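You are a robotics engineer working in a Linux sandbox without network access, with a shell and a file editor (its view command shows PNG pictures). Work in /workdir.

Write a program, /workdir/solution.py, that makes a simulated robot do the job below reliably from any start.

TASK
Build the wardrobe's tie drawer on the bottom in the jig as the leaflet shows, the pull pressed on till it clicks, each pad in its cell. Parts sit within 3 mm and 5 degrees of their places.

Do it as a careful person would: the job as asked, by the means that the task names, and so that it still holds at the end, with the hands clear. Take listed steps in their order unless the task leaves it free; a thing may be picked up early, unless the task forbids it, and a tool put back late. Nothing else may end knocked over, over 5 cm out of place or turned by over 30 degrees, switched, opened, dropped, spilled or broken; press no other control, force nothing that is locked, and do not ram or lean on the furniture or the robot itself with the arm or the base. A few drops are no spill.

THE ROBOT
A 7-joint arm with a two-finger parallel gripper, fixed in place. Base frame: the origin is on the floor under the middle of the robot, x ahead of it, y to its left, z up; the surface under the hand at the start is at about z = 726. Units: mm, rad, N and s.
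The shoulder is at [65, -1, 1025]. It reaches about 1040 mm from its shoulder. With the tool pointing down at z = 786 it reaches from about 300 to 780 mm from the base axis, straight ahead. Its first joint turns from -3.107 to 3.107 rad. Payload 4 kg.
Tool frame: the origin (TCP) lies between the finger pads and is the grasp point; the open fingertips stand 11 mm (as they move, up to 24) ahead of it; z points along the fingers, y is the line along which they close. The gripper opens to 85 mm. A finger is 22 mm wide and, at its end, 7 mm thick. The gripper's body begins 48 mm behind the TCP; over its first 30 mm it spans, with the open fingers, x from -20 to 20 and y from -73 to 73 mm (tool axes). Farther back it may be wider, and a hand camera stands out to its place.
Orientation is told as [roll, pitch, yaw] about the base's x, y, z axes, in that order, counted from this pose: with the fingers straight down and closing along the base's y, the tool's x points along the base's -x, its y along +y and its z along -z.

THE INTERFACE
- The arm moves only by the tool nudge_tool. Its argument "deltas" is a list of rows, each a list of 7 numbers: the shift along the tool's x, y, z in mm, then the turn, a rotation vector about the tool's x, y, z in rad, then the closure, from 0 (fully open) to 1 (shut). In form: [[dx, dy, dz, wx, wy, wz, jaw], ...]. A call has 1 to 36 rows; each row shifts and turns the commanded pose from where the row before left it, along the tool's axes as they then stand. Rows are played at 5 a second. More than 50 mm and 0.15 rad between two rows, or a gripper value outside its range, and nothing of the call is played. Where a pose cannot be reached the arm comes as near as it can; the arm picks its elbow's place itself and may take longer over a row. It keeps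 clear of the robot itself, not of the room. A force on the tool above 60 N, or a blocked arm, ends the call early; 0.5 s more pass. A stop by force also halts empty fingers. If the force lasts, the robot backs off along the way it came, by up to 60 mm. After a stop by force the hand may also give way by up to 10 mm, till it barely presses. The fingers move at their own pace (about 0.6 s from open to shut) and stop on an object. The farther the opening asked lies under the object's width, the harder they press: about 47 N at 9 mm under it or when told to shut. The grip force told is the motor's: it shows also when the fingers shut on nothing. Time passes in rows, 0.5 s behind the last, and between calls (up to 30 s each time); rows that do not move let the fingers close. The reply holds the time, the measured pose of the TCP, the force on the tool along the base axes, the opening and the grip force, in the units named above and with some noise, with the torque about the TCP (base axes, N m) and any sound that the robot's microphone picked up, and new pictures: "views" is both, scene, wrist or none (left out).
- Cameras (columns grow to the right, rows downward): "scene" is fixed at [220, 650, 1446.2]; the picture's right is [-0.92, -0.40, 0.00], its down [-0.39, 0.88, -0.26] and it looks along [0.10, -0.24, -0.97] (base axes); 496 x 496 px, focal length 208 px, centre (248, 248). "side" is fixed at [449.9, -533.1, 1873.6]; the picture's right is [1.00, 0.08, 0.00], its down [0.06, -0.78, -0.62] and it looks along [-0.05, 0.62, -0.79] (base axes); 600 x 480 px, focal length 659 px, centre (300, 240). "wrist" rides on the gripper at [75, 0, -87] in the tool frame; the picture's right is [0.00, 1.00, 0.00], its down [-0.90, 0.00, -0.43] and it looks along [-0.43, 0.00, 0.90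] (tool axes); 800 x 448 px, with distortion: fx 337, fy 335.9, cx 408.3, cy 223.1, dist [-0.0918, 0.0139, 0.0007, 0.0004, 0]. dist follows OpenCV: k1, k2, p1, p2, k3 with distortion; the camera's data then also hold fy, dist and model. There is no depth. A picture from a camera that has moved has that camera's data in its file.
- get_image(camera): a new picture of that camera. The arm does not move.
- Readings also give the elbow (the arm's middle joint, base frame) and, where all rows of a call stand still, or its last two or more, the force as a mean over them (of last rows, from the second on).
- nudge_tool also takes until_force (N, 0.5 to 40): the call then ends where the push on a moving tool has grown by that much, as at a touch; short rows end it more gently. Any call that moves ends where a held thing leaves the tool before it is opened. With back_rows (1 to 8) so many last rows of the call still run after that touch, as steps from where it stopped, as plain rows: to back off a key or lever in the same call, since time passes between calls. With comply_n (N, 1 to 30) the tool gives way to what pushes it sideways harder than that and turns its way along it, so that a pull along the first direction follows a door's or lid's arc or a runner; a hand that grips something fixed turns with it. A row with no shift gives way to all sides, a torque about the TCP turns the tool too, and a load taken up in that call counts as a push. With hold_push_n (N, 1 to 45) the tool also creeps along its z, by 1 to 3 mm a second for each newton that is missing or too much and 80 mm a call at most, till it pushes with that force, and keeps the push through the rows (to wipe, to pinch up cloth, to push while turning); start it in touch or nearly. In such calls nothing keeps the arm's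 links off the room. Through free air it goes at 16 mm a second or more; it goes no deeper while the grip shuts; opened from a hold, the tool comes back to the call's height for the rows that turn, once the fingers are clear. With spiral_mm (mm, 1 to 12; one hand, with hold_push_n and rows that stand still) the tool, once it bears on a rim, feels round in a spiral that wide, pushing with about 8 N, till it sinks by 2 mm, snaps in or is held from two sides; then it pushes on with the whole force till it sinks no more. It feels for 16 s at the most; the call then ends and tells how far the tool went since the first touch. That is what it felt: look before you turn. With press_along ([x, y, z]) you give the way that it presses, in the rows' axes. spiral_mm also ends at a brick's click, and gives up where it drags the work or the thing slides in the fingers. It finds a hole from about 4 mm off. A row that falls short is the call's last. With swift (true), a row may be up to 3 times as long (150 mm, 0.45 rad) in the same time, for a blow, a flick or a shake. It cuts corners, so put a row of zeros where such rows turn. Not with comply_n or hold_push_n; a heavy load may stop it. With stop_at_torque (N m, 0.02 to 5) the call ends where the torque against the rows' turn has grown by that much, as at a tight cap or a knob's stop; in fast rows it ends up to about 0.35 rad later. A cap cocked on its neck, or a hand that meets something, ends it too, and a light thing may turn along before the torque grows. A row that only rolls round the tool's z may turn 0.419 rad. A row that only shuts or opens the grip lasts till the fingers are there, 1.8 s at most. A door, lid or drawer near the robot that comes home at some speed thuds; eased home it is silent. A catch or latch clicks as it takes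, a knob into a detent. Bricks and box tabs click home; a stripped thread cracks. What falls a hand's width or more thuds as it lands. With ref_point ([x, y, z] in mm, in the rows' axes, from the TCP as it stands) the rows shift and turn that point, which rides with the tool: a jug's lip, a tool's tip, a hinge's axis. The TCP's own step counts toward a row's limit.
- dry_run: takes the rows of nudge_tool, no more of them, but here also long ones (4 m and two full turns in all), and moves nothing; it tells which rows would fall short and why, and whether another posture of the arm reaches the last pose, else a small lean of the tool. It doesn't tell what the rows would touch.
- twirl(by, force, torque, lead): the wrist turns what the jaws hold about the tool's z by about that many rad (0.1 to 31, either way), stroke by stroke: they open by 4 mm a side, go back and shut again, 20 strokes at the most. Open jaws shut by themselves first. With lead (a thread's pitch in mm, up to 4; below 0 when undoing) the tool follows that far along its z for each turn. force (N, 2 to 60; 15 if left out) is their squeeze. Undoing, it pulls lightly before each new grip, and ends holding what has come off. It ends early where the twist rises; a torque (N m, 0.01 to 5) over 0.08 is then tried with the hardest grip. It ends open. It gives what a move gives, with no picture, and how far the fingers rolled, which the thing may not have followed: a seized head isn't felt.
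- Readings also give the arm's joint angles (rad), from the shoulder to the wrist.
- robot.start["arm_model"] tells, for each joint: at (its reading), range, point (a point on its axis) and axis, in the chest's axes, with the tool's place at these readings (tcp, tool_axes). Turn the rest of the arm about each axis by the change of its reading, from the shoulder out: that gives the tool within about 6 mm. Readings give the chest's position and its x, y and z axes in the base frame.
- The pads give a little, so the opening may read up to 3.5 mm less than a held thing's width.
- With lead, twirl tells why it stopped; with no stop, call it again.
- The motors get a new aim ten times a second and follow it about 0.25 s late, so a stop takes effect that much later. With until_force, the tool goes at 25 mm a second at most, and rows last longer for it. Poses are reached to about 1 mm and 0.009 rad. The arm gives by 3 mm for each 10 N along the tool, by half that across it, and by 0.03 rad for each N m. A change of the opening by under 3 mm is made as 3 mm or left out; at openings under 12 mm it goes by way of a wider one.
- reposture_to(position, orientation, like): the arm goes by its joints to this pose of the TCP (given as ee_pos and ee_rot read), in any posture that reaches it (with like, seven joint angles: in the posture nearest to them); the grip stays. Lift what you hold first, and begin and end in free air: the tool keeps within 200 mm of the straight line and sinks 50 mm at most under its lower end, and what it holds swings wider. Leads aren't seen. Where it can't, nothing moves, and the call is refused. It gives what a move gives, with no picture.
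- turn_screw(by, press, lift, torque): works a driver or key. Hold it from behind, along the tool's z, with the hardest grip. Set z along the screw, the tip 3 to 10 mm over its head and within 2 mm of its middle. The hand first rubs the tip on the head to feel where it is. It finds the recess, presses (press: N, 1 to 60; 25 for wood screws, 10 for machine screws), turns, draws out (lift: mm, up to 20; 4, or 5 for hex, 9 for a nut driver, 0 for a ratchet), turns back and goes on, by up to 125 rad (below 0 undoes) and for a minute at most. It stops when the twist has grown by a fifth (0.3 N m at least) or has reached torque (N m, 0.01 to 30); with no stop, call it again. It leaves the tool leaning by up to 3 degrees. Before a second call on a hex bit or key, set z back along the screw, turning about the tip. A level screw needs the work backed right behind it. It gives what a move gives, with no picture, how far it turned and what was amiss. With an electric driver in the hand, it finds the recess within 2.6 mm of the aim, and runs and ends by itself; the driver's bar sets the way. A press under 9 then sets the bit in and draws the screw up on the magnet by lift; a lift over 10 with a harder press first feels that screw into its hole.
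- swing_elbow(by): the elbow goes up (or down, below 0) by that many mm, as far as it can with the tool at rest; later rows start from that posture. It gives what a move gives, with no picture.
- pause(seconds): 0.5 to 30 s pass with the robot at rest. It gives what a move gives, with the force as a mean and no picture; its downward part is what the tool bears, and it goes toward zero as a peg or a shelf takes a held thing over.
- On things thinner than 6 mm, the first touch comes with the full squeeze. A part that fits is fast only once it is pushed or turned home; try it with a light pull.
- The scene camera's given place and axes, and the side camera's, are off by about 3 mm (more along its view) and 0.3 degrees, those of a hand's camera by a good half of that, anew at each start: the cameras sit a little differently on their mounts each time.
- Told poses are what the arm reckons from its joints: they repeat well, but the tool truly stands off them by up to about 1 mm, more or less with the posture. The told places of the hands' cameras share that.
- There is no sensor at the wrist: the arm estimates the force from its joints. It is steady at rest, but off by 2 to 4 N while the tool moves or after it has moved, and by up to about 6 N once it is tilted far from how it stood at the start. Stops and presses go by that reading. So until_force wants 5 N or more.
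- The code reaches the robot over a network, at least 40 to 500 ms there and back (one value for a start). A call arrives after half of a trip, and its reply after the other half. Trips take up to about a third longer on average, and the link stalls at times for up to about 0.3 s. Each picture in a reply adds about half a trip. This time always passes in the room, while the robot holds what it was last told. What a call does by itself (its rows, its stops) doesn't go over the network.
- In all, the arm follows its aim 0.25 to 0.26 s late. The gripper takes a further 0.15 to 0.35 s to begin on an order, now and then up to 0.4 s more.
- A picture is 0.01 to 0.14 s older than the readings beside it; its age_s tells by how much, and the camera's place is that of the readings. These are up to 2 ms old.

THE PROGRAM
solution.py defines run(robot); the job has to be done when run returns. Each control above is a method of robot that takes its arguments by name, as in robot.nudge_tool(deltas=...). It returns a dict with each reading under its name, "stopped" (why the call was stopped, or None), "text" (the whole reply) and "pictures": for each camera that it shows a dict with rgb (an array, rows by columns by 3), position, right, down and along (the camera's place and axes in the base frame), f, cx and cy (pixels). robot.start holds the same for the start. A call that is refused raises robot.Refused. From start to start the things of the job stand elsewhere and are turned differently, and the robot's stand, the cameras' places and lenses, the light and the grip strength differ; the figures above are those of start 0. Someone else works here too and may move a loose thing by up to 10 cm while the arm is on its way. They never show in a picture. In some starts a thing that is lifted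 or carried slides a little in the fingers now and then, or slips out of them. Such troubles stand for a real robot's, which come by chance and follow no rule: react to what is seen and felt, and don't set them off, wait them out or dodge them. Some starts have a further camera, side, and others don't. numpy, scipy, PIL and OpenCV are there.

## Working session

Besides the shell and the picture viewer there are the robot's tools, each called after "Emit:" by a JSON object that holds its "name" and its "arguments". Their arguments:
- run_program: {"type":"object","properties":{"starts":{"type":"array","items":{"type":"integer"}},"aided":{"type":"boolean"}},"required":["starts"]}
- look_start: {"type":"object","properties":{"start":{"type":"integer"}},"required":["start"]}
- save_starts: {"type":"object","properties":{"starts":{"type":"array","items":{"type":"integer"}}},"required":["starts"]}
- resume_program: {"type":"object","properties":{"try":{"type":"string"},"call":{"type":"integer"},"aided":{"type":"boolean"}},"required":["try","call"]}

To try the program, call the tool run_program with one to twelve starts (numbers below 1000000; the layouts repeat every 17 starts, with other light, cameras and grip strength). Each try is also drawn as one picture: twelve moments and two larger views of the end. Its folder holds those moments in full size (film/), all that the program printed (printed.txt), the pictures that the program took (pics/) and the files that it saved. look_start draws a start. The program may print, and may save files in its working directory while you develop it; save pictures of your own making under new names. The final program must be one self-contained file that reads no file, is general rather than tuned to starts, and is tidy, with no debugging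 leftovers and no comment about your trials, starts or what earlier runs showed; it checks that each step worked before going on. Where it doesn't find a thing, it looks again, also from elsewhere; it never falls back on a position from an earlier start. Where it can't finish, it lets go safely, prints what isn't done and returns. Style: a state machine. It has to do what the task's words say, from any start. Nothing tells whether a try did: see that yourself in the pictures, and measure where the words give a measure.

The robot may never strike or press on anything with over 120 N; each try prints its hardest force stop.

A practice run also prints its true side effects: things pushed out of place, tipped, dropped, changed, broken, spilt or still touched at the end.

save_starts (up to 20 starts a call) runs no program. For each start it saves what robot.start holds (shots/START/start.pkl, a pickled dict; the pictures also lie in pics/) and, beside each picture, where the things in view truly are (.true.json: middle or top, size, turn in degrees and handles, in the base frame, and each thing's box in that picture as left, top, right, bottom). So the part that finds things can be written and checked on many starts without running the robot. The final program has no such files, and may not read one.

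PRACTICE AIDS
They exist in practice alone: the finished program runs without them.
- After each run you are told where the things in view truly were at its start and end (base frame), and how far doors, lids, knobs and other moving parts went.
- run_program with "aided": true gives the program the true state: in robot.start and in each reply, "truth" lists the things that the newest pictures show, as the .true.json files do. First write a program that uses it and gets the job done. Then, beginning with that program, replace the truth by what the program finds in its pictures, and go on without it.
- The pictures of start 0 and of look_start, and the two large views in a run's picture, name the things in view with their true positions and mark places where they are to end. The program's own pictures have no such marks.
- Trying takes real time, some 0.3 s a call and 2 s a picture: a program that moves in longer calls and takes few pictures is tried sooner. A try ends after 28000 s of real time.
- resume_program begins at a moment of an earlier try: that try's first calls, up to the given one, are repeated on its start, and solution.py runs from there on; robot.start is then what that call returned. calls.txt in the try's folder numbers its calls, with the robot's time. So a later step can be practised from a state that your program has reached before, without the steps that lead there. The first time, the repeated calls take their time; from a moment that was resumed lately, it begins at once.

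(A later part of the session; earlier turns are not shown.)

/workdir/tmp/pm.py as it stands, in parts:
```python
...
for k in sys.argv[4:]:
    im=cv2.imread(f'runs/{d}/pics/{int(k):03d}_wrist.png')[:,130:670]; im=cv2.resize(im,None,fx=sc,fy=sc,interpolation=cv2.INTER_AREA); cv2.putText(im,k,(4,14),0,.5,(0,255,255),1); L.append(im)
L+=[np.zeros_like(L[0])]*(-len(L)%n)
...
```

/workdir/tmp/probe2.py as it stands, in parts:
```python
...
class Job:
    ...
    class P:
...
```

Emit:
{"name": "run_program", "arguments": {"starts": [209,210,211,212,213,214,215,216,217,218,219,220]}}

```text
start 209: the program ran to its end; ended at 695 s after 417 calls; force stops 0; side effects: none; picture: runs/043_start209/film.png
truly, at the start (base frame, mm): drawer side middle [465.0, 260.0, 755.0], turned -90.0 degrees; drawer side middle [465.0, 310.0, 755.0], turned 90.0 degrees; beech drawer back middle [463.0, 360.0, 759.0], turned -180.0 degrees; walnut drawer front middle [465.0, 410.0, 765.0], turned -180.0 degrees; long divider middle [465.0, -140.0, 753.0], turned 0.0 degrees; long divider middle [465.0, -170.0, 753.0], turned 0.0 degrees; short divider middle [465.0, -200.0, 753.0], turned 0.0 degrees; short divider middle [465.0, -230.0, 753.0], turned 0.0 degrees; short divider middle [465.0, -260.0, 753.0], turned 0.0 degrees; watch cushion middle [521.0, -380.0, 737.0], turned 104.0 degrees; watch cushion middle [659.0, -288.0, 737.0], turned 111.0 degrees; watch cushion middle [298.0, -141.0, 737.0], turned 160.0 degrees; ring pad middle [388.0, -349.0, 735.0], turned 5.0 degrees; ring pad middle [656.0, -31.0, 735.0], turned 71.0 degrees; edge pull middle [639.0, 127.0, 725.0], turned -160.0 degrees; drawer bottom middle [465.0, 55.0, 736.0], turned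 -90.0 degrees
truly, at the end (base frame, mm): drawer side middle [466.0, 175.0, 761.0], turned -90.0 degrees; drawer side middle [466.0, -65.0, 761.0], turned 90.0 degrees; beech drawer back middle [562.0, 55.0, 765.0], turned 90.0 degrees; walnut drawer front middle [369.0, 55.0, 771.0], turned -90.0 degrees; long divider middle [435.0, 55.0, 759.0], turned 90.0 degrees; long divider middle [497.0, 55.0, 759.0], turned 90.0 degrees; short divider middle [466.0, 113.0, 759.0], turned 0.0 degrees; short divider middle [466.0, 55.0, 759.0], turned 0.0 degrees; short divider middle [466.0, -3.0, 759.0], turned 0.0 degrees; watch cushion middle [402.0, 84.0, 758.0], turned 180.0 degrees; watch cushion middle [403.0, 142.0, 758.0], turned 180.0 degrees; watch cushion middle [402.0, 26.0, 758.0], turned -179.0 degrees; ring pad middle [466.0, -33.0, 756.0], turned -90.0 degrees; ring pad middle [526.0, -33.0, 756.0], turned -91.0 degrees; edge pull middle [360.0, 55.0, 796.0], turned -90.0 degrees; drawer bottom middle [465.0, 55.0, 736.0], turned -90.0 degrees
The drawer is built.

start 210: the program ran to its end; ended at 898 s after 319 calls; force stops 1, the hardest at 60 N; side effects: none; picture: runs/043_start210/film.png
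truly, at the start (base frame, mm): drawer side middle [251.0, 477.0, 755.0], turned -45.0 degrees; drawer side middle [216.0, 513.0, 755.0], turned 135.0 degrees; beech drawer back middle [180.0, 548.0, 759.0], turned -135.0 degrees; walnut drawer front middle [145.0, 583.0, 765.0], turned -135.0 degrees; long divider middle [534.0, 194.0, 753.0], turned 45.0 degrees; long divider middle [555.0, 173.0, 753.0], turned 45.0 degrees; short divider middle [576.0, 152.0, 753.0], turned 45.0 degrees; short divider middle [598.0, 131.0, 753.0], turned 45.0 degrees; short divider middle [619.0, 110.0, 753.0], turned 45.0 degrees; watch cushion middle [630.0, -3.0, 737.0], turned 13.0 degrees; watch cushion middle [691.0, -73.0, 737.0], turned -144.0 degrees; watch cushion middle [505.0, 8.0, 737.0], turned 114.0 degrees; ring pad middle [738.0, 11.0, 735.0], turned -175.0 degrees; ring pad middle [790.0, 94.0, 735.0], turned -124.0 degrees; edge pull middle [686.0, 311.0, 725.0], turned -75.0 degrees; drawer bottom middle [396.0, 332.0, 736.0], turned -45.0 degrees
truly, at the end (base frame, mm): drawer side middle [311.0, 418.0, 761.0], turned -45.0 degrees; drawer side middle [481.0, 248.0, 761.0], turned 135.0 degrees; beech drawer back middle [465.0, 402.0, 765.0], turned 135.0 degrees; walnut drawer front middle [328.0, 265.0, 771.0], turned -45.0 degrees; long divider middle [375.0, 311.0, 759.0], turned -45.0 degrees; long divider middle [508.0, 213.0, 733.0], turned 45.0 degrees; short divider middle [576.0, 152.0, 753.0], turned 45.0 degrees; short divider middle [598.0, 131.0, 753.0], turned 45.0 degrees; short divider middle [619.0, 110.0, 753.0], turned 45.0 degrees; watch cushion middle [630.0, -3.0, 737.0], turned 13.0 degrees; watch cushion middle [691.0, -73.0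, 737.0], turned -144.0 degrees; watch cushion middle [505.0, 8.0, 737.0], turned 114.0 degrees; ring pad middle [738.0, 11.0, 735.0], turned -175.0 degrees; ring pad middle [790.0, 94.0, 735.0], turned -124.0 degrees; edge pull middle [686.0, 311.0, 725.0], turned -75.0 degrees; drawer bottom middle [396.0, 333.0, 736.0], turned -45.0 degrees
far long divider: the hand was stopped on its way (stopped in row 10: the held thing left the tool; the commanded pose is now the measured one)
far long divider: the fingers did not get it
far long divider: the fingers did not get it
far long divider: the fingers did not get it
far long divider: the fingers did not get it
far long divider: the fingers did not get it
far long divider: the fingers did not get it
far long divider: the fingers did not get it
far long divider: the fingers did not get it
far long divider: the fingers did not get it
Not done: far long divider, left short divider, middle short divider, right short divider, pull, left watch cushion, middle watch cushion, right watch cushion, near ring pad, far ring pad

start 211: the program ran to its end; ended at 645 s after 410 calls; force stops 0; side effects: none; picture: runs/043_start211/film.png
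truly, at the start (base frame, mm): drawer side middle [251.0, 548.0, 755.0], turned -45.0 degrees; drawer side middle [216.0, 583.0, 755.0], turned 135.0 degrees; beech drawer back middle [180.0, 619.0, 759.0], turned -135.0 degrees; walnut drawer front middle [145.0, 654.0, 765.0], turned -135.0 degrees; long divider middle [534.0, 265.0, 753.0], turned 45.0 degrees; long divider middle [555.0, 244.0, 753.0], turned 45.0 degrees; short divider middle [576.0, 223.0, 753.0], turned 45.0 degrees; short divider middle [598.0, 202.0, 753.0], turned 45.0 degrees; short divider middle [619.0, 180.0, 753.0], turned 45.0 degrees; watch cushion middle [659.0, 115.0, 737.0], turned 135.0 degrees; watch cushion middle [569.0, 43.0, 737.0], turned 174.0 degrees; watch cushion middle [673.0, 377.0, 737.0], turned -24.0 degrees; ring pad middle [773.0, 193.0, 735.0], turned 44.0 degrees; ring pad middle [796.0, 388.0, 735.0], turned 13.0 degrees; edge pull middle [446.0, 594.0, 725.0], turned 7.0 degrees; drawer bottom middle [396.0, 403.0, 736.0], turned -45.0 degrees
truly, at the end (base frame, mm): drawer side middle [311.0, 488.0, 761.0], turned -45.0 degrees; drawer side middle [481.0, 318.0, 761.0], turned 135.0 degrees; beech drawer back middle [464.0, 471.0, 765.0], turned 135.0 degrees; walnut drawer front middle [328.0, 335.0, 771.0], turned -45.0 degrees; long divider middle [374.0, 382.0, 759.0], turned 135.0 degrees; long divider middle [418.0, 425.0, 759.0], turned 135.0 degrees; short divider middle [354.0, 445.0, 759.0], turned 45.0 degrees; short divider middle [396.0, 403.0, 759.0], turned 45.0 degrees; short divider middle [437.0, 362.0, 759.0], turned 45.0 degrees; watch cushion middle [332.0, 380.0, 758.0], turned 135.0 degrees; watch cushion middle [374.0,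 337.0, 758.0], turned -135.0 degrees; watch cushion middle [290.0, 421.0, 758.0], turned -45.0 degrees; ring pad middle [458.0, 341.0, 756.0], turned -44.0 degrees; ring pad middle [503.0, 385.0, 756.0], turned -45.0 degrees; edge pull middle [322.0, 329.0, 796.0], turned -45.0 degrees; drawer bottom middle [396.0, 403.0, 736.0], turned -45.0 degrees
The drawer is built.

start 212: the program ran to its end; ended at 798 s after 410 calls; force stops 0; side effects: none; picture: runs/043_start212/film.png
truly, at the start (base frame, mm): drawer side middle [415.0, 210.0, 755.0], turned -90.0 degrees; drawer side middle [415.0, 260.0, 755.0], turned 90.0 degrees; beech drawer back middle [415.0, 310.0, 759.0], turned -180.0 degrees; walnut drawer front middle [415.0, 360.0, 765.0], turned -180.0 degrees; long divider middle [415.0, -190.0, 753.0], turned 0.0 degrees; long divider middle [415.0, -220.0, 753.0], turned 0.0 degrees; short divider middle [415.0, -250.0, 753.0], turned 0.0 degrees; short divider middle [415.0, -280.0, 753.0], turned 0.0 degrees; short divider middle [415.0, -310.0, 753.0], turned 0.0 degrees; watch cushion middle [300.0, -417.0, 737.0], turned 37.0 degrees; watch cushion middle [253.0, -122.0, 737.0], turned -40.0 degrees; watch cushion middle [408.0, -428.0, 737.0], turned 81.0 degrees; ring pad middle [579.0, -431.0, 735.0], turned 154.0 degrees; ring pad middle [593.0, 72.0, 735.0], turned 74.0 degrees; edge pull middle [572.0, -295.0, 725.0], turned 46.0 degrees; drawer bottom middle [415.0, 5.0, 736.0], turned -90.0 degrees
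truly, at the end (base frame, mm): drawer side middle [415.0, 125.0, 761.0], turned -90.0 degrees; drawer side middle [416.0, -115.0, 761.0], turned 90.0 degrees; beech drawer back middle [512.0, 5.0, 765.0], turned 90.0 degrees; walnut drawer front middle [319.0, 5.0, 771.0], turned -90.0 degrees; long divider middle [385.0, 5.0, 759.0], turned 90.0 degrees; long divider middle [447.0, 5.0, 759.0], turned 90.0 degrees; short divider middle [416.0, 64.0, 759.0], turned 0.0 degrees; short divider middle [416.0, 5.0, 759.0], turned 0.0 degrees; short divider middle [416.0, -54.0, 759.0], turned 0.0 degrees; watch cushion middle [353.0, 34.0, 758.0], turned 90.0 degrees; watch cushion middle [354.0, -24.0, 758.0], turned -1.0 degrees; watch cushion middle [352.0, 93.0, 758.0], turned 89.0 degrees; ring pad middle [477.0, -83.0, 756.0], turned -90.0 degrees; ring pad middle [415.0, -83.0, 756.0], turned -90.0 degrees; edge pull middle [310.0, 5.0, 796.0], turned -90.0 degrees; drawer bottom middle [415.0, 5.0, 736.0], turned -90.0 degrees
The drawer is built.

start 213: the program ran to its end; ended at 810 s after 446 calls; force stops 0; side effects: none; picture: runs/043_start213/film.png
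truly, at the start (base frame, mm): drawer side middle [465.0, 310.0, 755.0], turned -90.0 degrees; drawer side middle [465.0, 360.0, 755.0], turned 90.0 degrees; beech drawer back middle [518.0, 275.0, 744.0], turned -2.0 degrees; walnut drawer front middle [465.0, 460.0, 765.0], turned -180.0 degrees; long divider middle [465.0, -90.0, 753.0], turned 0.0 degrees; long divider middle [465.0, -120.0, 753.0], turned 0.0 degrees; short divider middle [465.0, -150.0, 753.0], turned 0.0 degrees; short divider middle [465.0, -180.0, 753.0], turned 0.0 degrees; short divider middle [465.0, -210.0, 753.0], turned 0.0 degrees; watch cushion middle [357.0, -315.0, 737.0], turned -82.0 degrees; watch cushion middle [473.0, -333.0, 737.0], turned -176.0 degrees; watch cushion middle [625.0, -178.0, 737.0], turned -170.0 degrees; ring pad middle [611.0, -355.0, 735.0], turned 154.0 degrees; ring pad middle [643.0, 27.0, 735.0], turned 63.0 degrees; edge pull middle [635.0, 183.0, 725.0], turned 75.0 degrees; drawer bottom middle [465.0, 105.0, 736.0], turned -90.0 degrees
truly, at the end (base frame, mm): drawer side middle [465.0, 226.0, 761.0], turned -90.0 degrees; drawer side middle [466.0, -14.0, 761.0], turned 90.0 degrees; beech drawer back middle [561.0, 106.0, 765.0], turned 90.0 degrees; walnut drawer front middle [369.0, 106.0, 771.0], turned -90.0 degrees; long divider middle [434.0, 106.0, 759.0], turned 90.0 degrees; long divider middle [496.0, 106.0, 759.0], turned 90.0 degrees; short divider middle [465.0, 164.0, 759.0], turned 0.0 degrees; short divider middle [466.0, 106.0, 759.0], turned 0.0 degrees; short divider middle [466.0, 48.0, 759.0], turned 0.0 degrees; watch cushion middle [403.0, 76.0, 758.0], turned 0.0 degrees; watch cushion middle [403.0, 135.0,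 758.0], turned -180.0 degrees; watch cushion middle [403.0, 194.0, 758.0], turned -180.0 degrees; ring pad middle [465.0, 17.0, 756.0], turned -90.0 degrees; ring pad middle [527.0, 19.0, 756.0], turned 90.0 degrees; edge pull middle [360.0, 106.0, 796.0], turned -90.0 degrees; drawer bottom middle [465.0, 105.0, 736.0], turned -90.0 degrees
middle short divider: the hand was stopped on its way (stopped in row 8: the held thing left the tool; the commanded pose is now the measured one)
The drawer is built.

start 214: the program ran to its end; ended at 671 s after 393 calls; force stops 0; side effects: none; picture: runs/043_start214/film.png
truly, at the start (base frame, mm): drawer side middle [415.0, 260.0, 755.0], turned -90.0 degrees; drawer side middle [415.0, 310.0, 755.0], turned 90.0 degrees; beech drawer back middle [415.0, 360.0, 759.0], turned -180.0 degrees; walnut drawer front middle [415.0, 410.0, 765.0], turned -180.0 degrees; long divider middle [415.0, -140.0, 753.0], turned 0.0 degrees; long divider middle [415.0, -170.0, 753.0], turned 0.0 degrees; short divider middle [415.0, -200.0, 753.0], turned 0.0 degrees; short divider middle [415.0, -230.0, 753.0], turned 0.0 degrees; short divider middle [415.0, -260.0, 753.0], turned 0.0 degrees; watch cushion middle [392.0, -405.0, 737.0], turned -85.0 degrees; watch cushion middle [291.0, -326.0, 737.0], turned -122.0 degrees; watch cushion middle [693.0, -179.0, 737.0], turned -15.0 degrees; ring pad middle [506.0, -340.0, 735.0], turned -138.0 degrees; ring pad middle [590.0, -148.0, 735.0], turned -51.0 degrees; edge pull middle [584.0, 277.0, 725.0], turned -140.0 degrees; drawer bottom middle [415.0, 55.0, 736.0], turned -90.0 degrees
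truly, at the end (base frame, mm): drawer side middle [415.0, 175.0, 761.0], turned -90.0 degrees; drawer side middle [415.0, -65.0, 761.0], turned 90.0 degrees; beech drawer back middle [511.0, 55.0, 765.0], turned 90.0 degrees; walnut drawer front middle [319.0, 55.0, 771.0], turned -90.0 degrees; long divider middle [384.0, 55.0, 759.0], turned 90.0 degrees; long divider middle [446.0, 55.0, 759.0], turned 90.0 degrees; short divider middle [415.0, 114.0, 759.0], turned 0.0 degrees; short divider middle [415.0, 55.0, 759.0], turned 0.0 degrees; short divider middle [415.0, -3.0, 759.0], turned 0.0 degrees; watch cushion middle [353.0, 84.0, 758.0], turned -1.0 degrees; watch cushion middle [353.0, 26.0, 758.0], turned -90.0 degrees; watch cushion middle [352.0, 143.0, 758.0], turned 92.0 degrees; ring pad middle [415.0, -32.0, 756.0], turned -90.0 degrees; ring pad middle [476.0, -33.0, 756.0], turned -91.0 degrees; edge pull middle [310.0, 55.0, 796.0], turned -90.0 degrees; drawer bottom middle [415.0, 55.0, 736.0], turned -90.0 degrees
The drawer is built.

start 215: the program ran to its end; ended at 921 s after 451 calls; force stops 0; side effects: none; picture: runs/043_start215/film.png
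truly, at the start (base frame, mm): drawer side middle [145.0, 583.0, 755.0], turned -45.0 degrees; drawer side middle [110.0, 619.0, 755.0], turned 135.0 degrees; beech drawer back middle [74.0, 654.0, 759.0], turned -135.0 degrees; walnut drawer front middle [39.0, 689.0, 765.0], turned -135.0 degrees; long divider middle [428.0, 301.0, 753.0], turned 45.0 degrees; long divider middle [449.0, 279.0, 753.0], turned 45.0 degrees; short divider middle [470.0, 258.0, 753.0], turned 45.0 degrees; short divider middle [491.0, 237.0, 753.0], turned 45.0 degrees; short divider middle [513.0, 216.0, 753.0], turned 45.0 degrees; watch cushion middle [479.0, 65.0, 737.0], turned -141.0 degrees; watch cushion middle [553.0, 167.0, 737.0], turned 96.0 degrees; watch cushion middle [626.0, 355.0, 737.0], turned -42.0 degrees; ring pad middle [590.0, 33.0, 735.0], turned 140.0 degrees; ring pad middle [280.0, 675.0, 735.0], turned -127.0 degrees; edge pull middle [407.0, 565.0, 725.0], turned 81.0 degrees; drawer bottom middle [290.0, 438.0, 736.0], turned -45.0 degrees
truly, at the end (base frame, mm): drawer side middle [205.0, 523.0, 761.0], turned -45.0 degrees; drawer side middle [374.0, 353.0, 761.0], turned 135.0 degrees; beech drawer back middle [358.0, 507.0, 765.0], turned 135.0 degrees; walnut drawer front middle [222.0, 370.0, 771.0], turned -45.0 degrees; long divider middle [268.0, 416.0, 759.0], turned 135.0 degrees; long divider middle [311.0, 460.0, 759.0], turned 135.0 degrees; short divider middle [248.0, 480.0, 759.0], turned 45.0 degrees; short divider middle [289.0, 438.0, 759.0], turned 45.0 degrees; short divider middle [331.0, 396.0, 759.0], turned 45.0 degrees; watch cushion middle [266.0, 373.0, 758.0], turned -135.0 degrees; watch cushion middle [225.0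, 414.0, 758.0], turned 135.0 degrees; watch cushion middle [184.0, 456.0, 758.0], turned -45.0 degrees; ring pad middle [353.0, 376.0, 756.0], turned -45.0 degrees; ring pad middle [396.0, 419.0, 756.0], turned 134.0 degrees; edge pull middle [215.0, 364.0, 796.0], turned -45.0 degrees; drawer bottom middle [290.0, 439.0, 736.0], turned -45.0 degrees
back: it has slid too far in the fingers
The drawer is built.

start 216: the program ran to its end; ended at 827 s after 420 calls; force stops 0; side effects: none; picture: runs/043_start216/film.png
truly, at the start (base frame, mm): drawer side middle [415.0, 260.0, 755.0], turned -90.0 degrees; drawer side middle [415.0, 310.0, 755.0], turned 90.0 degrees; beech drawer back middle [510.0, 447.0, 744.0], turned 5.0 degrees; walnut drawer front middle [415.0, 410.0, 765.0], turned -180.0 degrees; long divider middle [415.0, -140.0, 753.0], turned 0.0 degrees; long divider middle [415.0, -170.0, 753.0], turned 0.0 degrees; short divider middle [415.0, -200.0, 753.0], turned 0.0 degrees; short divider middle [415.0, -230.0, 753.0], turned 0.0 degrees; short divider middle [415.0, -260.0, 753.0], turned 0.0 degrees; watch cushion middle [274.0, -235.0, 737.0], turned -100.0 degrees; watch cushion middle [405.0, -350.0, 737.0], turned -83.0 degrees; watch cushion middle [507.0, -383.0, 737.0], turned 11.0 degrees; ring pad middle [681.0, -219.0, 735.0], turned -110.0 degrees; ring pad middle [584.0, 71.0, 735.0], turned -31.0 degrees; edge pull middle [563.0, 266.0, 725.0], turned 126.0 degrees; drawer bottom middle [415.0, 55.0, 736.0], turned -90.0 degrees
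truly, at the end (base frame, mm): drawer side middle [415.0, 175.0, 761.0], turned -90.0 degrees; drawer side middle [416.0, -65.0, 761.0], turned 90.0 degrees; beech drawer back middle [512.0, 56.0, 765.0], turned 90.0 degrees; walnut drawer front middle [319.0, 55.0, 771.0], turned -90.0 degrees; long divider middle [385.0, 55.0, 759.0], turned 90.0 degrees; long divider middle [447.0, 56.0, 759.0], turned 90.0 degrees; short divider middle [416.0, 114.0, 759.0], turned 0.0 degrees; short divider middle [416.0, 55.0, 759.0], turned 0.0 degrees; short divider middle [416.0, -3.0, 759.0], turned 0.0 degrees; watch cushion middle [353.0, 25.0, 758.0], turned -90.0 degrees; watch cushion middle [354.0, 84.0, 758.0], turned 1.0 degrees; watch cushion middle [353.0, 142.0, 758.0], turned 90.0 degrees; ring pad middle [478.0, -33.0, 756.0], turned -90.0 degrees; ring pad middle [415.0, -32.0, 756.0], turned -91.0 degrees; edge pull middle [310.0, 55.0, 796.0], turned -90.0 degrees; drawer bottom middle [415.0, 55.0, 736.0], turned -90.0 degrees
The drawer is built.

start 217: the program ran to its end; ended at 685 s after 416 calls; force stops 0; side effects: none; picture: runs/043_start217/film.png
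truly, at the start (base frame, mm): drawer side middle [465.0, 210.0, 755.0], turned -90.0 degrees; drawer side middle [465.0, 260.0, 755.0], turned 90.0 degrees; beech drawer back middle [465.0, 310.0, 759.0], turned -180.0 degrees; walnut drawer front middle [465.0, 360.0, 765.0], turned -180.0 degrees; long divider middle [465.0, -190.0, 753.0], turned 0.0 degrees; long divider middle [465.0, -220.0, 753.0], turned 0.0 degrees; short divider middle [465.0, -250.0, 753.0], turned 0.0 degrees; short divider middle [465.0, -280.0, 753.0], turned 0.0 degrees; short divider middle [465.0, -310.0, 753.0], turned 0.0 degrees; watch cushion middle [518.0, -488.0, 737.0], turned -9.0 degrees; watch cushion middle [634.0, -294.0, 737.0], turned 91.0 degrees; watch cushion middle [355.0, -382.0, 737.0], turned -137.0 degrees; ring pad middle [754.0, -272.0, 735.0], turned 17.0 degrees; ring pad middle [655.0, -180.0, 735.0], turned -109.0 degrees; edge pull middle [645.0, 41.0, 725.0], turned -98.0 degrees; drawer bottom middle [465.0, 5.0, 736.0], turned -90.0 degrees
truly, at the end (base frame, mm): drawer side middle [465.0, 125.0, 761.0], turned -90.0 degrees; drawer side middle [465.0, -115.0, 761.0], turned 90.0 degrees; beech drawer back middle [562.0, 5.0, 765.0], turned 90.0 degrees; walnut drawer front middle [369.0, 4.0, 771.0], turned -90.0 degrees; long divider middle [434.0, 5.0, 759.0], turned 90.0 degrees; long divider middle [496.0, 5.0, 759.0], turned 90.0 degrees; short divider middle [465.0, 64.0, 759.0], turned 0.0 degrees; short divider middle [465.0, 5.0, 759.0], turned 0.0 degrees; short divider middle [465.0, -54.0, 759.0], turned 0.0 degrees; watch cushion middle [403.0, -25.0, 758.0], turned 0.0 degrees; watch cushion middle [403.0, 93.0, 758.0],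 turned 90.0 degrees; watch cushion middle [403.0, 35.0, 758.0], turned -90.0 degrees; ring pad middle [527.0, -81.0, 756.0], turned -89.0 degrees; ring pad middle [465.0, -82.0, 756.0], turned -90.0 degrees; edge pull middle [360.0, 4.0, 796.0], turned -90.0 degrees; drawer bottom middle [465.0, 5.0, 736.0], turned -90.0 degrees
The drawer is built.

start 218: the program ran to its end; ended at 1259 s after 802 calls; force stops 0; side effects: none; picture: runs/043_start218/film.png
truly, at the start (base frame, mm): drawer side middle [286.0, 513.0, 755.0], turned -45.0 degrees; drawer side middle [251.0, 548.0, 755.0], turned 135.0 degrees; beech drawer back middle [216.0, 583.0, 759.0], turned -135.0 degrees; walnut drawer front middle [180.0, 619.0, 765.0], turned -135.0 degrees; long divider middle [569.0, 230.0, 753.0], turned 45.0 degrees; long divider middle [590.0, 209.0, 753.0], turned 45.0 degrees; short divider middle [612.0, 187.0, 753.0], turned 45.0 degrees; short divider middle [633.0, 166.0, 753.0], turned 45.0 degrees; short divider middle [654.0, 145.0, 753.0], turned 45.0 degrees; watch cushion middle [761.0, 144.0, 737.0], turned 1.0 degrees; watch cushion middle [610.0, -5.0, 737.0], turned 84.0 degrees; watch cushion middle [821.0, 370.0, 737.0], turned 173.0 degrees; ring pad middle [779.0, 22.0, 735.0], turned -75.0 degrees; ring pad middle [596.0, 443.0, 735.0], turned 90.0 degrees; edge pull middle [372.0, 643.0, 725.0], turned -13.0 degrees
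truly, at the end (base frame, mm): drawer side middle [348.0, 456.0, 775.0], turned -45.0 degrees; drawer side middle [517.0, 285.0, 768.0], turned 134.0 degrees; beech drawer back middle [216.0, 583.0, 759.0], turned -135.0 degrees; walnut drawer front middle [363.0, 302.0, 771.0], turned -45.0 degrees; long divider middle [569.0, 230.0, 753.0], turned 45.0 degrees; long divider middle [590.0, 209.0, 753.0], turned 45.0 degrees; short divider middle [612.0, 187.0, 753.0], turned 45.0 degrees; short divider middle [633.0, 166.0, 753.0], turned 45.0 degrees; short divider middle [654.0, 145.0, 753.0], turned 45.0 degrees; watch cushion middle [761.0, 144.0, 737.0], turned 1.0 degrees; watch cushion middle [610.0, -5.0, 737.0], turned 84.0 degrees; watch cushion middle [821.0, 370.0, 737.0], turned 173.0 degrees; ring pad middle [779.0, 22.0, 735.0], turned -75.0 degrees; ring pad middle [596.0, 443.0, 735.0], turned 90.0 degrees; edge pull middle [372.0, 643.0, 725.0], turned -13.0 degrees; drawer bottom middle [431.0, 368.0, 736.0], turned -45.0 degrees
left side: the hand was stopped on its way (stopped in row 1: the held thing left the tool; the commanded pose is now the measured one)
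right side: it has slid too far in the fingers
back: it has slid too far in the fingers
back: it does not enter its joints
back: it does not enter its joints
back: it does not enter its joints
back: it does not enter its joints
back: it does not enter its joints
Not done: back, near long divider, far long divider, left short divider, middle short divider, right short divider, pull, left watch cushion, middle watch cushion, right watch cushion, near ring pad, far ring pad, left side

start 219: the program ran to its end; ended at 752 s after 426 calls; force stops 0; side effects: none; picture: runs/043_start219/film.png
truly, at the start (base frame, mm): drawer side middle [180.0, 619.0, 755.0], turned -45.0 degrees; drawer side middle [145.0, 654.0, 755.0], turned 135.0 degrees; beech drawer back middle [110.0, 689.0, 759.0], turned -135.0 degrees; walnut drawer front middle [74.0, 725.0, 765.0], turned -135.0 degrees; long divider middle [463.0, 336.0, 753.0], turned 45.0 degrees; long divider middle [484.0, 315.0, 753.0], turned 45.0 degrees; short divider middle [506.0, 293.0, 753.0], turned 45.0 degrees; short divider middle [527.0, 272.0, 753.0], turned 45.0 degrees; short divider middle [548.0, 251.0, 753.0], turned 45.0 degrees; watch cushion middle [423.0, 170.0, 737.0], turned -9.0 degrees; watch cushion middle [680.0, 314.0, 737.0], turned -154.0 degrees; watch cushion middle [735.0, 507.0, 737.0], turned 43.0 degrees; ring pad middle [672.0, 205.0, 735.0], turned -78.0 degrees; ring pad middle [565.0, 477.0, 735.0], turned -67.0 degrees; edge pull middle [374.0, 677.0, 725.0], turned -47.0 degrees; drawer bottom middle [325.0, 474.0, 736.0], turned -45.0 degrees
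truly, at the end (base frame, mm): drawer side middle [241.0, 559.0, 761.0], turned -45.0 degrees; drawer side middle [410.0, 389.0, 761.0], turned 135.0 degrees; beech drawer back middle [394.0, 542.0, 765.0], turned 135.0 degrees; walnut drawer front middle [257.0, 407.0, 771.0], turned -45.0 degrees; long divider middle [303.0, 453.0, 759.0], turned 135.0 degrees; long divider middle [347.0, 496.0, 759.0], turned 135.0 degrees; short divider middle [284.0, 516.0, 759.0], turned 45.0 degrees; short divider middle [325.0, 474.0, 759.0], turned 45.0 degrees; short divider middle [367.0, 434.0, 759.0], turned 45.0 degrees; watch cushion middle [302.0, 409.0, 758.0], turned 45.0 degrees; watch cushion middle [260.0, 451.0, 758.0], turned -136.0 degrees; watch cushion middle [220.0, 491.0, 758.0], turned 45.0 degrees; ring pad middle [387.0, 412.0, 756.0], turned -45.0 degrees; ring pad middle [431.0, 455.0, 756.0], turned -45.0 degrees; edge pull middle [250.0, 401.0, 796.0], turned -45.0 degrees; drawer bottom middle [325.0, 474.0, 736.0], turned -45.0 degrees
The drawer is built.

start 220: the program ran to its end; ended at 657 s after 406 calls; force stops 0; side effects: none; picture: runs/043_start220/film.png
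truly, at the start (base frame, mm): drawer side middle [180.0, 619.0, 755.0], turned -45.0 degrees; drawer side middle [145.0, 654.0, 755.0], turned 135.0 degrees; beech drawer back middle [5.0, 786.0, 744.0], turned 72.0 degrees; walnut drawer front middle [74.0, 725.0, 765.0], turned -135.0 degrees; long divider middle [463.0, 336.0, 753.0], turned 45.0 degrees; long divider middle [484.0, 315.0, 753.0], turned 45.0 degrees; short divider middle [506.0, 293.0, 753.0], turned 45.0 degrees; short divider middle [527.0, 272.0, 753.0], turned 45.0 degrees; short divider middle [548.0, 251.0, 753.0], turned 45.0 degrees; watch cushion middle [685.0, 308.0, 737.0], turned -60.0 degrees; watch cushion middle [643.0, 221.0, 737.0], turned 124.0 degrees; watch cushion middle [643.0, 420.0, 737.0], turned -136.0 degrees; ring pad middle [576.0, 160.0, 735.0], turned -138.0 degrees; ring pad middle [313.0, 248.0, 735.0], turned 155.0 degrees; edge pull middle [393.0, 675.0, 725.0], turned -21.0 degrees; drawer bottom middle [325.0, 474.0, 736.0], turned -45.0 degrees
truly, at the end (base frame, mm): drawer side middle [241.0, 559.0, 761.0], turned -45.0 degrees; drawer side middle [410.0, 389.0, 761.0], turned 135.0 degrees; beech drawer back middle [394.0, 542.0, 765.0], turned 135.0 degrees; walnut drawer front middle [258.0, 406.0, 771.0], turned -45.0 degrees; long divider middle [304.0, 452.0, 759.0], turned 135.0 degrees; long divider middle [348.0, 496.0, 759.0], turned 135.0 degrees; short divider middle [285.0, 515.0, 759.0], turned 45.0 degrees; short divider middle [326.0, 474.0, 759.0], turned 45.0 degrees; short divider middle [368.0, 433.0, 759.0], turned 45.0 degrees; watch cushion middle [260.0, 450.0, 758.0], turned -45.0 degrees; watch cushion middle [302.0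, 410.0, 758.0], turned 135.0 degrees; watch cushion middle [220.0, 493.0, 758.0], turned -135.0 degrees; ring pad middle [387.0, 411.0, 756.0], turned -45.0 degrees; ring pad middle [431.0, 456.0, 756.0], turned 136.0 degrees; edge pull middle [252.0, 400.0, 796.0], turned -45.0 degrees; drawer bottom middle [325.0, 474.0, 736.0], turned -45.0 degrees
The drawer is built.
```

```bash
cd /workdir && cmp solution.py final_043.py && echo same; ls runs/043_start218/pics | grep wrist.png | sed 's/_wrist.png//' | tr '\n' ' '; echo; ls runs/043_start210/pics | grep wrist.png | sed 's/_wrist.png//' | tr '\n' ' '; cat tmp/pm.py
```

```text
same
000 004 005 007 008 009 011 012 013 015 016 021 024 028 033 036 053 055 060 062 079 084 087 110 111 116 118 143 145 149 151 178 191 208 220 225 227 244 258 276 310 314 317 337 356 375 394 416 436 464 469 471 487 508 531 555 567 583 611 615 617 633 652 668 684 700 714 740 744 746 764 779 796 812 825 837 861 862 863 
000 004 005 007 008 010 011 013 014 016 017 022 025 046 047 052 055 074 075 080 083 107 108 113 115 154 156 160 162 183 185 189 191 196 197 198 199 209 210 211 213 219 220 221 223 233 234 235 236 246 247 248 249 255 256 257 258 259 265 266 267 268 278 279 280 281 291 292 293 294 300 301 302 303 313 314 315 316 326 327 328 329 335 336 337 338 348 349 350 351 357 358 359 360 369 import sys,cv2,numpy as np
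d,n,sc=sys.argv[1],int(sys.argv[2]),float(sys.argv[3]); L=[]
for k in sys.argv[4:]:
    im=cv2.imread(f'runs/{d}/pics/{int(k):03d}_wrist.png')[:,130:670]; im=cv2.resize(im,None,fx=sc,fy=sc,interpolation=cv2.INTER_AREA); cv2.putText(im,k,(4,14),0,.5,(0,255,255),1); L.append(im)
L+=[np.zeros_like(L[0])]*(-len(L)%n)
cv2.imwrite('tmp/m.png',np.vstack([np.hstack(L[i:i+n]) for i in range(0,len(L),n)]))
```

View /workdir/runs/043_start218/film.png

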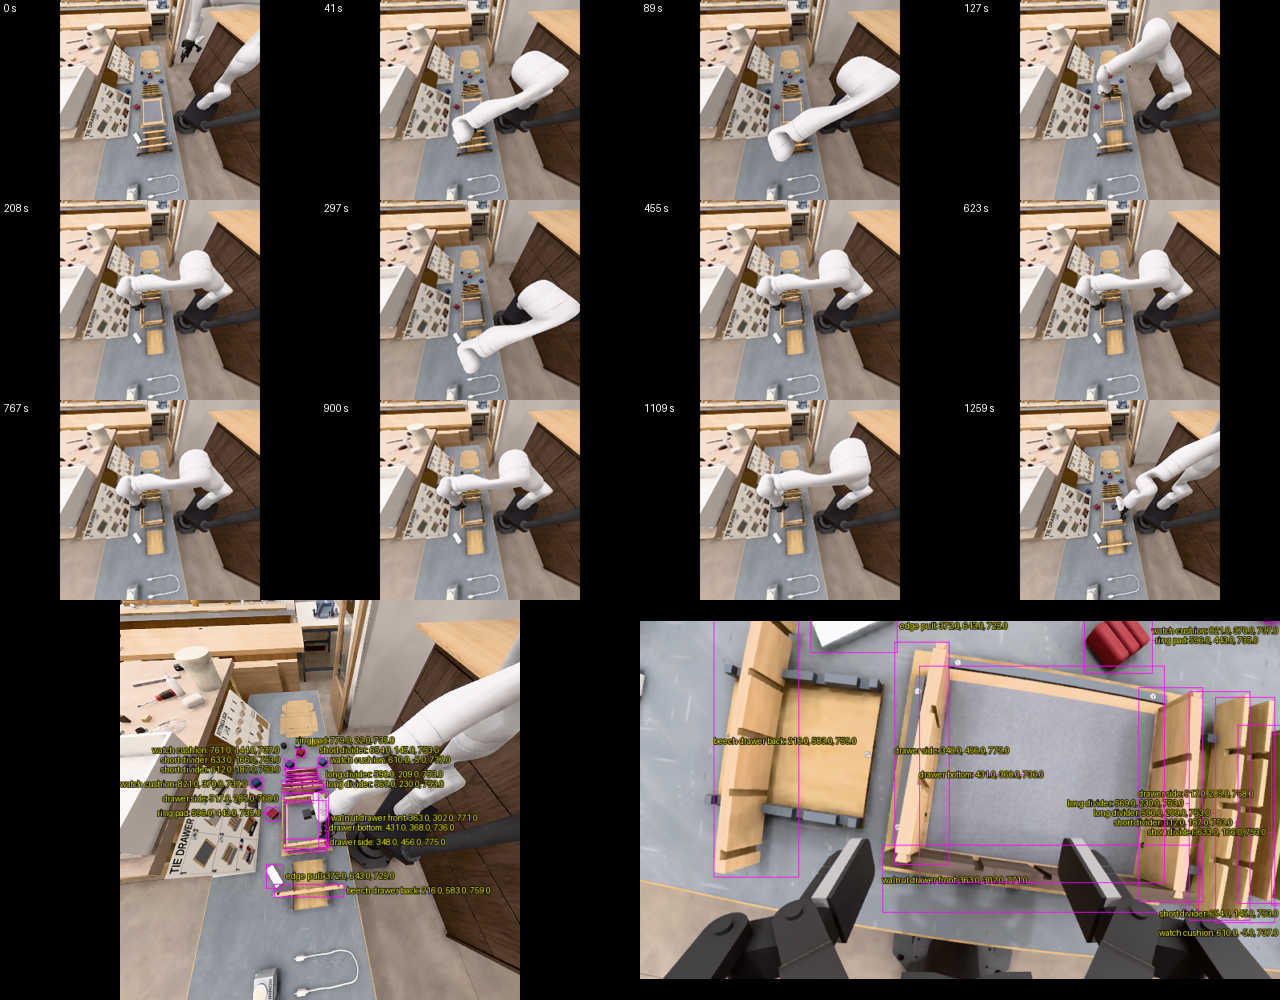

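View /workdir/runs/043_start210/film.png

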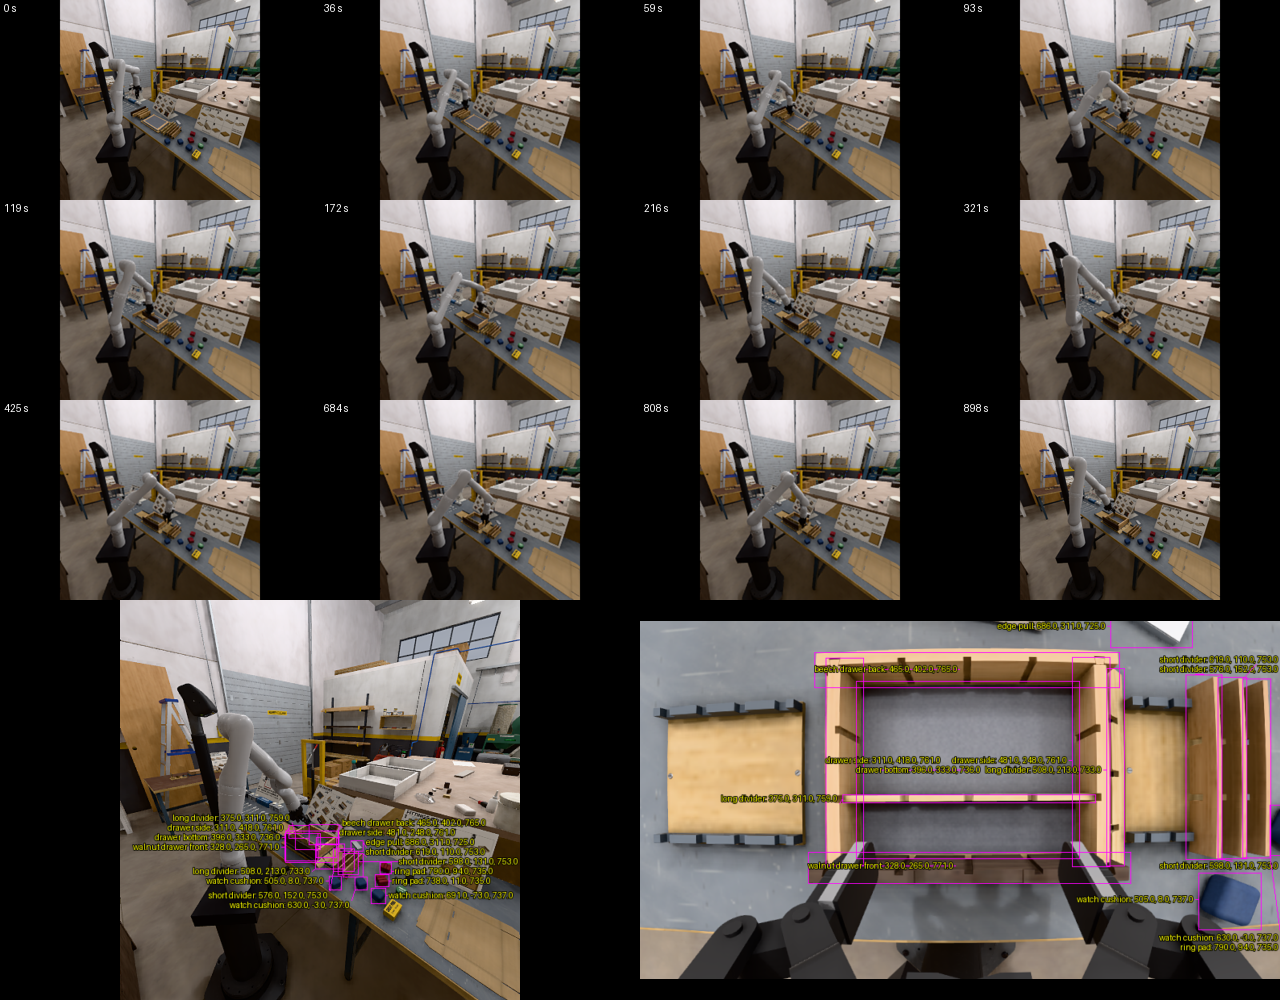

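```bash
cd /workdir && python tmp/pm.py 043_start218 4 .6 143 149 151 178 191 208 220 227 && cmp solution.py runs/043_start220/solution.py && echo "solution.py is the program that ran" && python - <<'EOF'
import numpy as np
from scipy.optimize import linear_sum_assignment as lsa
home=np.array([(-120,0,761),(120,0,761),(0,96,765),(0,-96,771),(0,-31,759),(0,31,759),(-58.5,0,759),(0,0,759),(58.5,0,759),(-87.75,-62,758),(-29.25,-62,758),(29.25,-62,758),(87.75,0,756),(87.75,62,756),(0,-104.8,796)])
E={209:((465,55,-90),"466 175 466 -65 562 55 369 55 435 55 497 55 466 113 466 55 466 -3 402 84 403 142 402 26 466 -33 526 -33 360 55"),
211:((396,403,-45),"311 488 481 318 464 471 328 335 374 382 418 425 354 445 396 403 437 362 332 380 374 337 290 421 458 341 503 385 322 329"),
212:((415,5,-90),"415 125 416 -115 512 5 319 5 385 5 447 5 416 64 416 5 416 -54 353 34 354 -24 352 93 477 -83 415 -83 310 5"),
213:((465,105,-90),"465 226 466 -14 561 106 369 106 434 106 496 106 465 164 466 106 466 48 403 76 403 135 403 194 465 17 527 19 360 106"),
214:((415,55,-90),"415 175 415 -65 511 55 319 55 384 55 446 55 415 114 415 55 415 -3 353 84 353 26 352 143 415 -32 476 -33 310 55"),
215:((290,439,-45),"205 523 374 353 358 507 222 370 268 416 311 460 248 480 289 438 331 396 266 373 225 414 184 456 353 376 396 419 215 364"),
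216:((415,55,-90),"415 175 416 -65 512 56 319 55 385 55 447 56 416 114 416 55 416 -3 353 25 354 84 353 142 478 -33 415 -32 310 55"),
217:((465,5,-90),"465 125 465 -115 562 5 369 4 434 5 496 5 465 64 465 5 465 -54 403 -25 403 93 403 35 527 -81 465 -82 360 4"),
219:((325,474,-45),"241 559 410 389 394 542 257 407 303 453 347 496 284 516 325 474 367 434 302 409 260 451 220 491 387 412 431 455 250 401"),
220:((325,474,-45),"241 559 410 389 394 542 258 406 304 452 348 496 285 515 326 474 368 433 260 450 302 410 220 493 387 411 431 456 252 400")}
for s,((x,y,a),t) in E.items():
    a=np.radians(a); P=(np.array(t.split(),float).reshape(-1,2)-(x,y))@np.array([[np.cos(a),-np.sin(a)],[np.sin(a),np.cos(a)]])
    D=np.linalg.norm(P[:,None]-home[None,:,:2],axis=2); i,j=lsa(D); print(s,'worst offset %.1f mm'%D[i,j].max())
EOF
```

```text
solution.py is the program that ran
209 worst offset 1.1 mm
211 worst offset 1.9 mm
212 worst offset 1.1 mm
213 worst offset 1.8 mm
214 worst offset 1.0 mm
215 worst offset 1.9 mm
216 worst offset 1.4 mm
217 worst offset 1.8 mm
219 worst offset 1.5 mm
220 worst offset 1.7 mm
```

View /workdir/tmp/m.png

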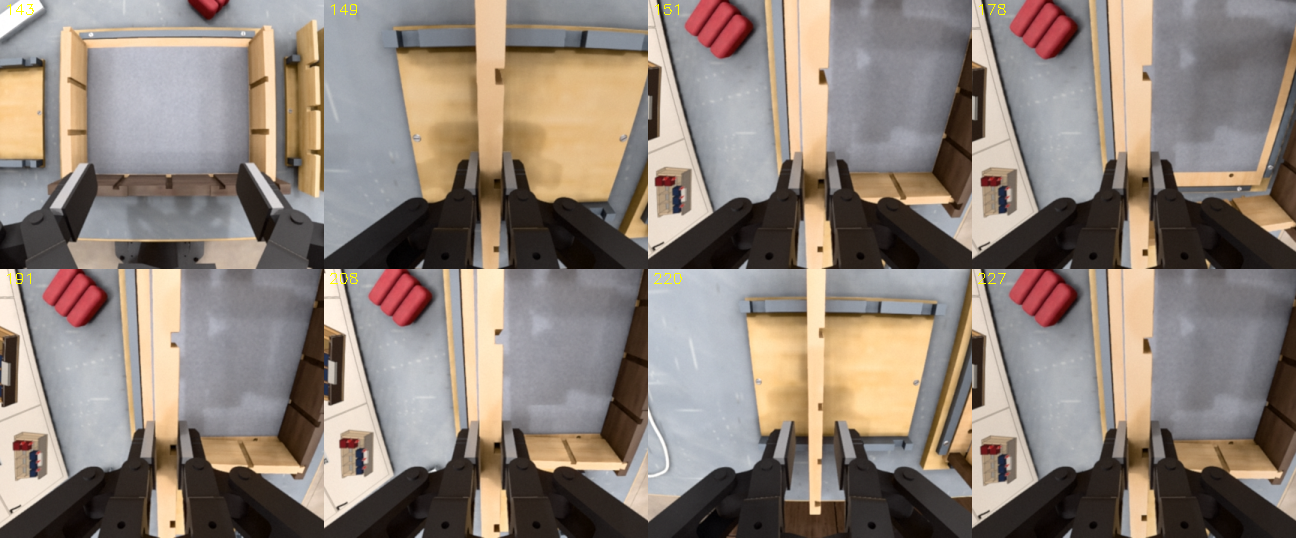

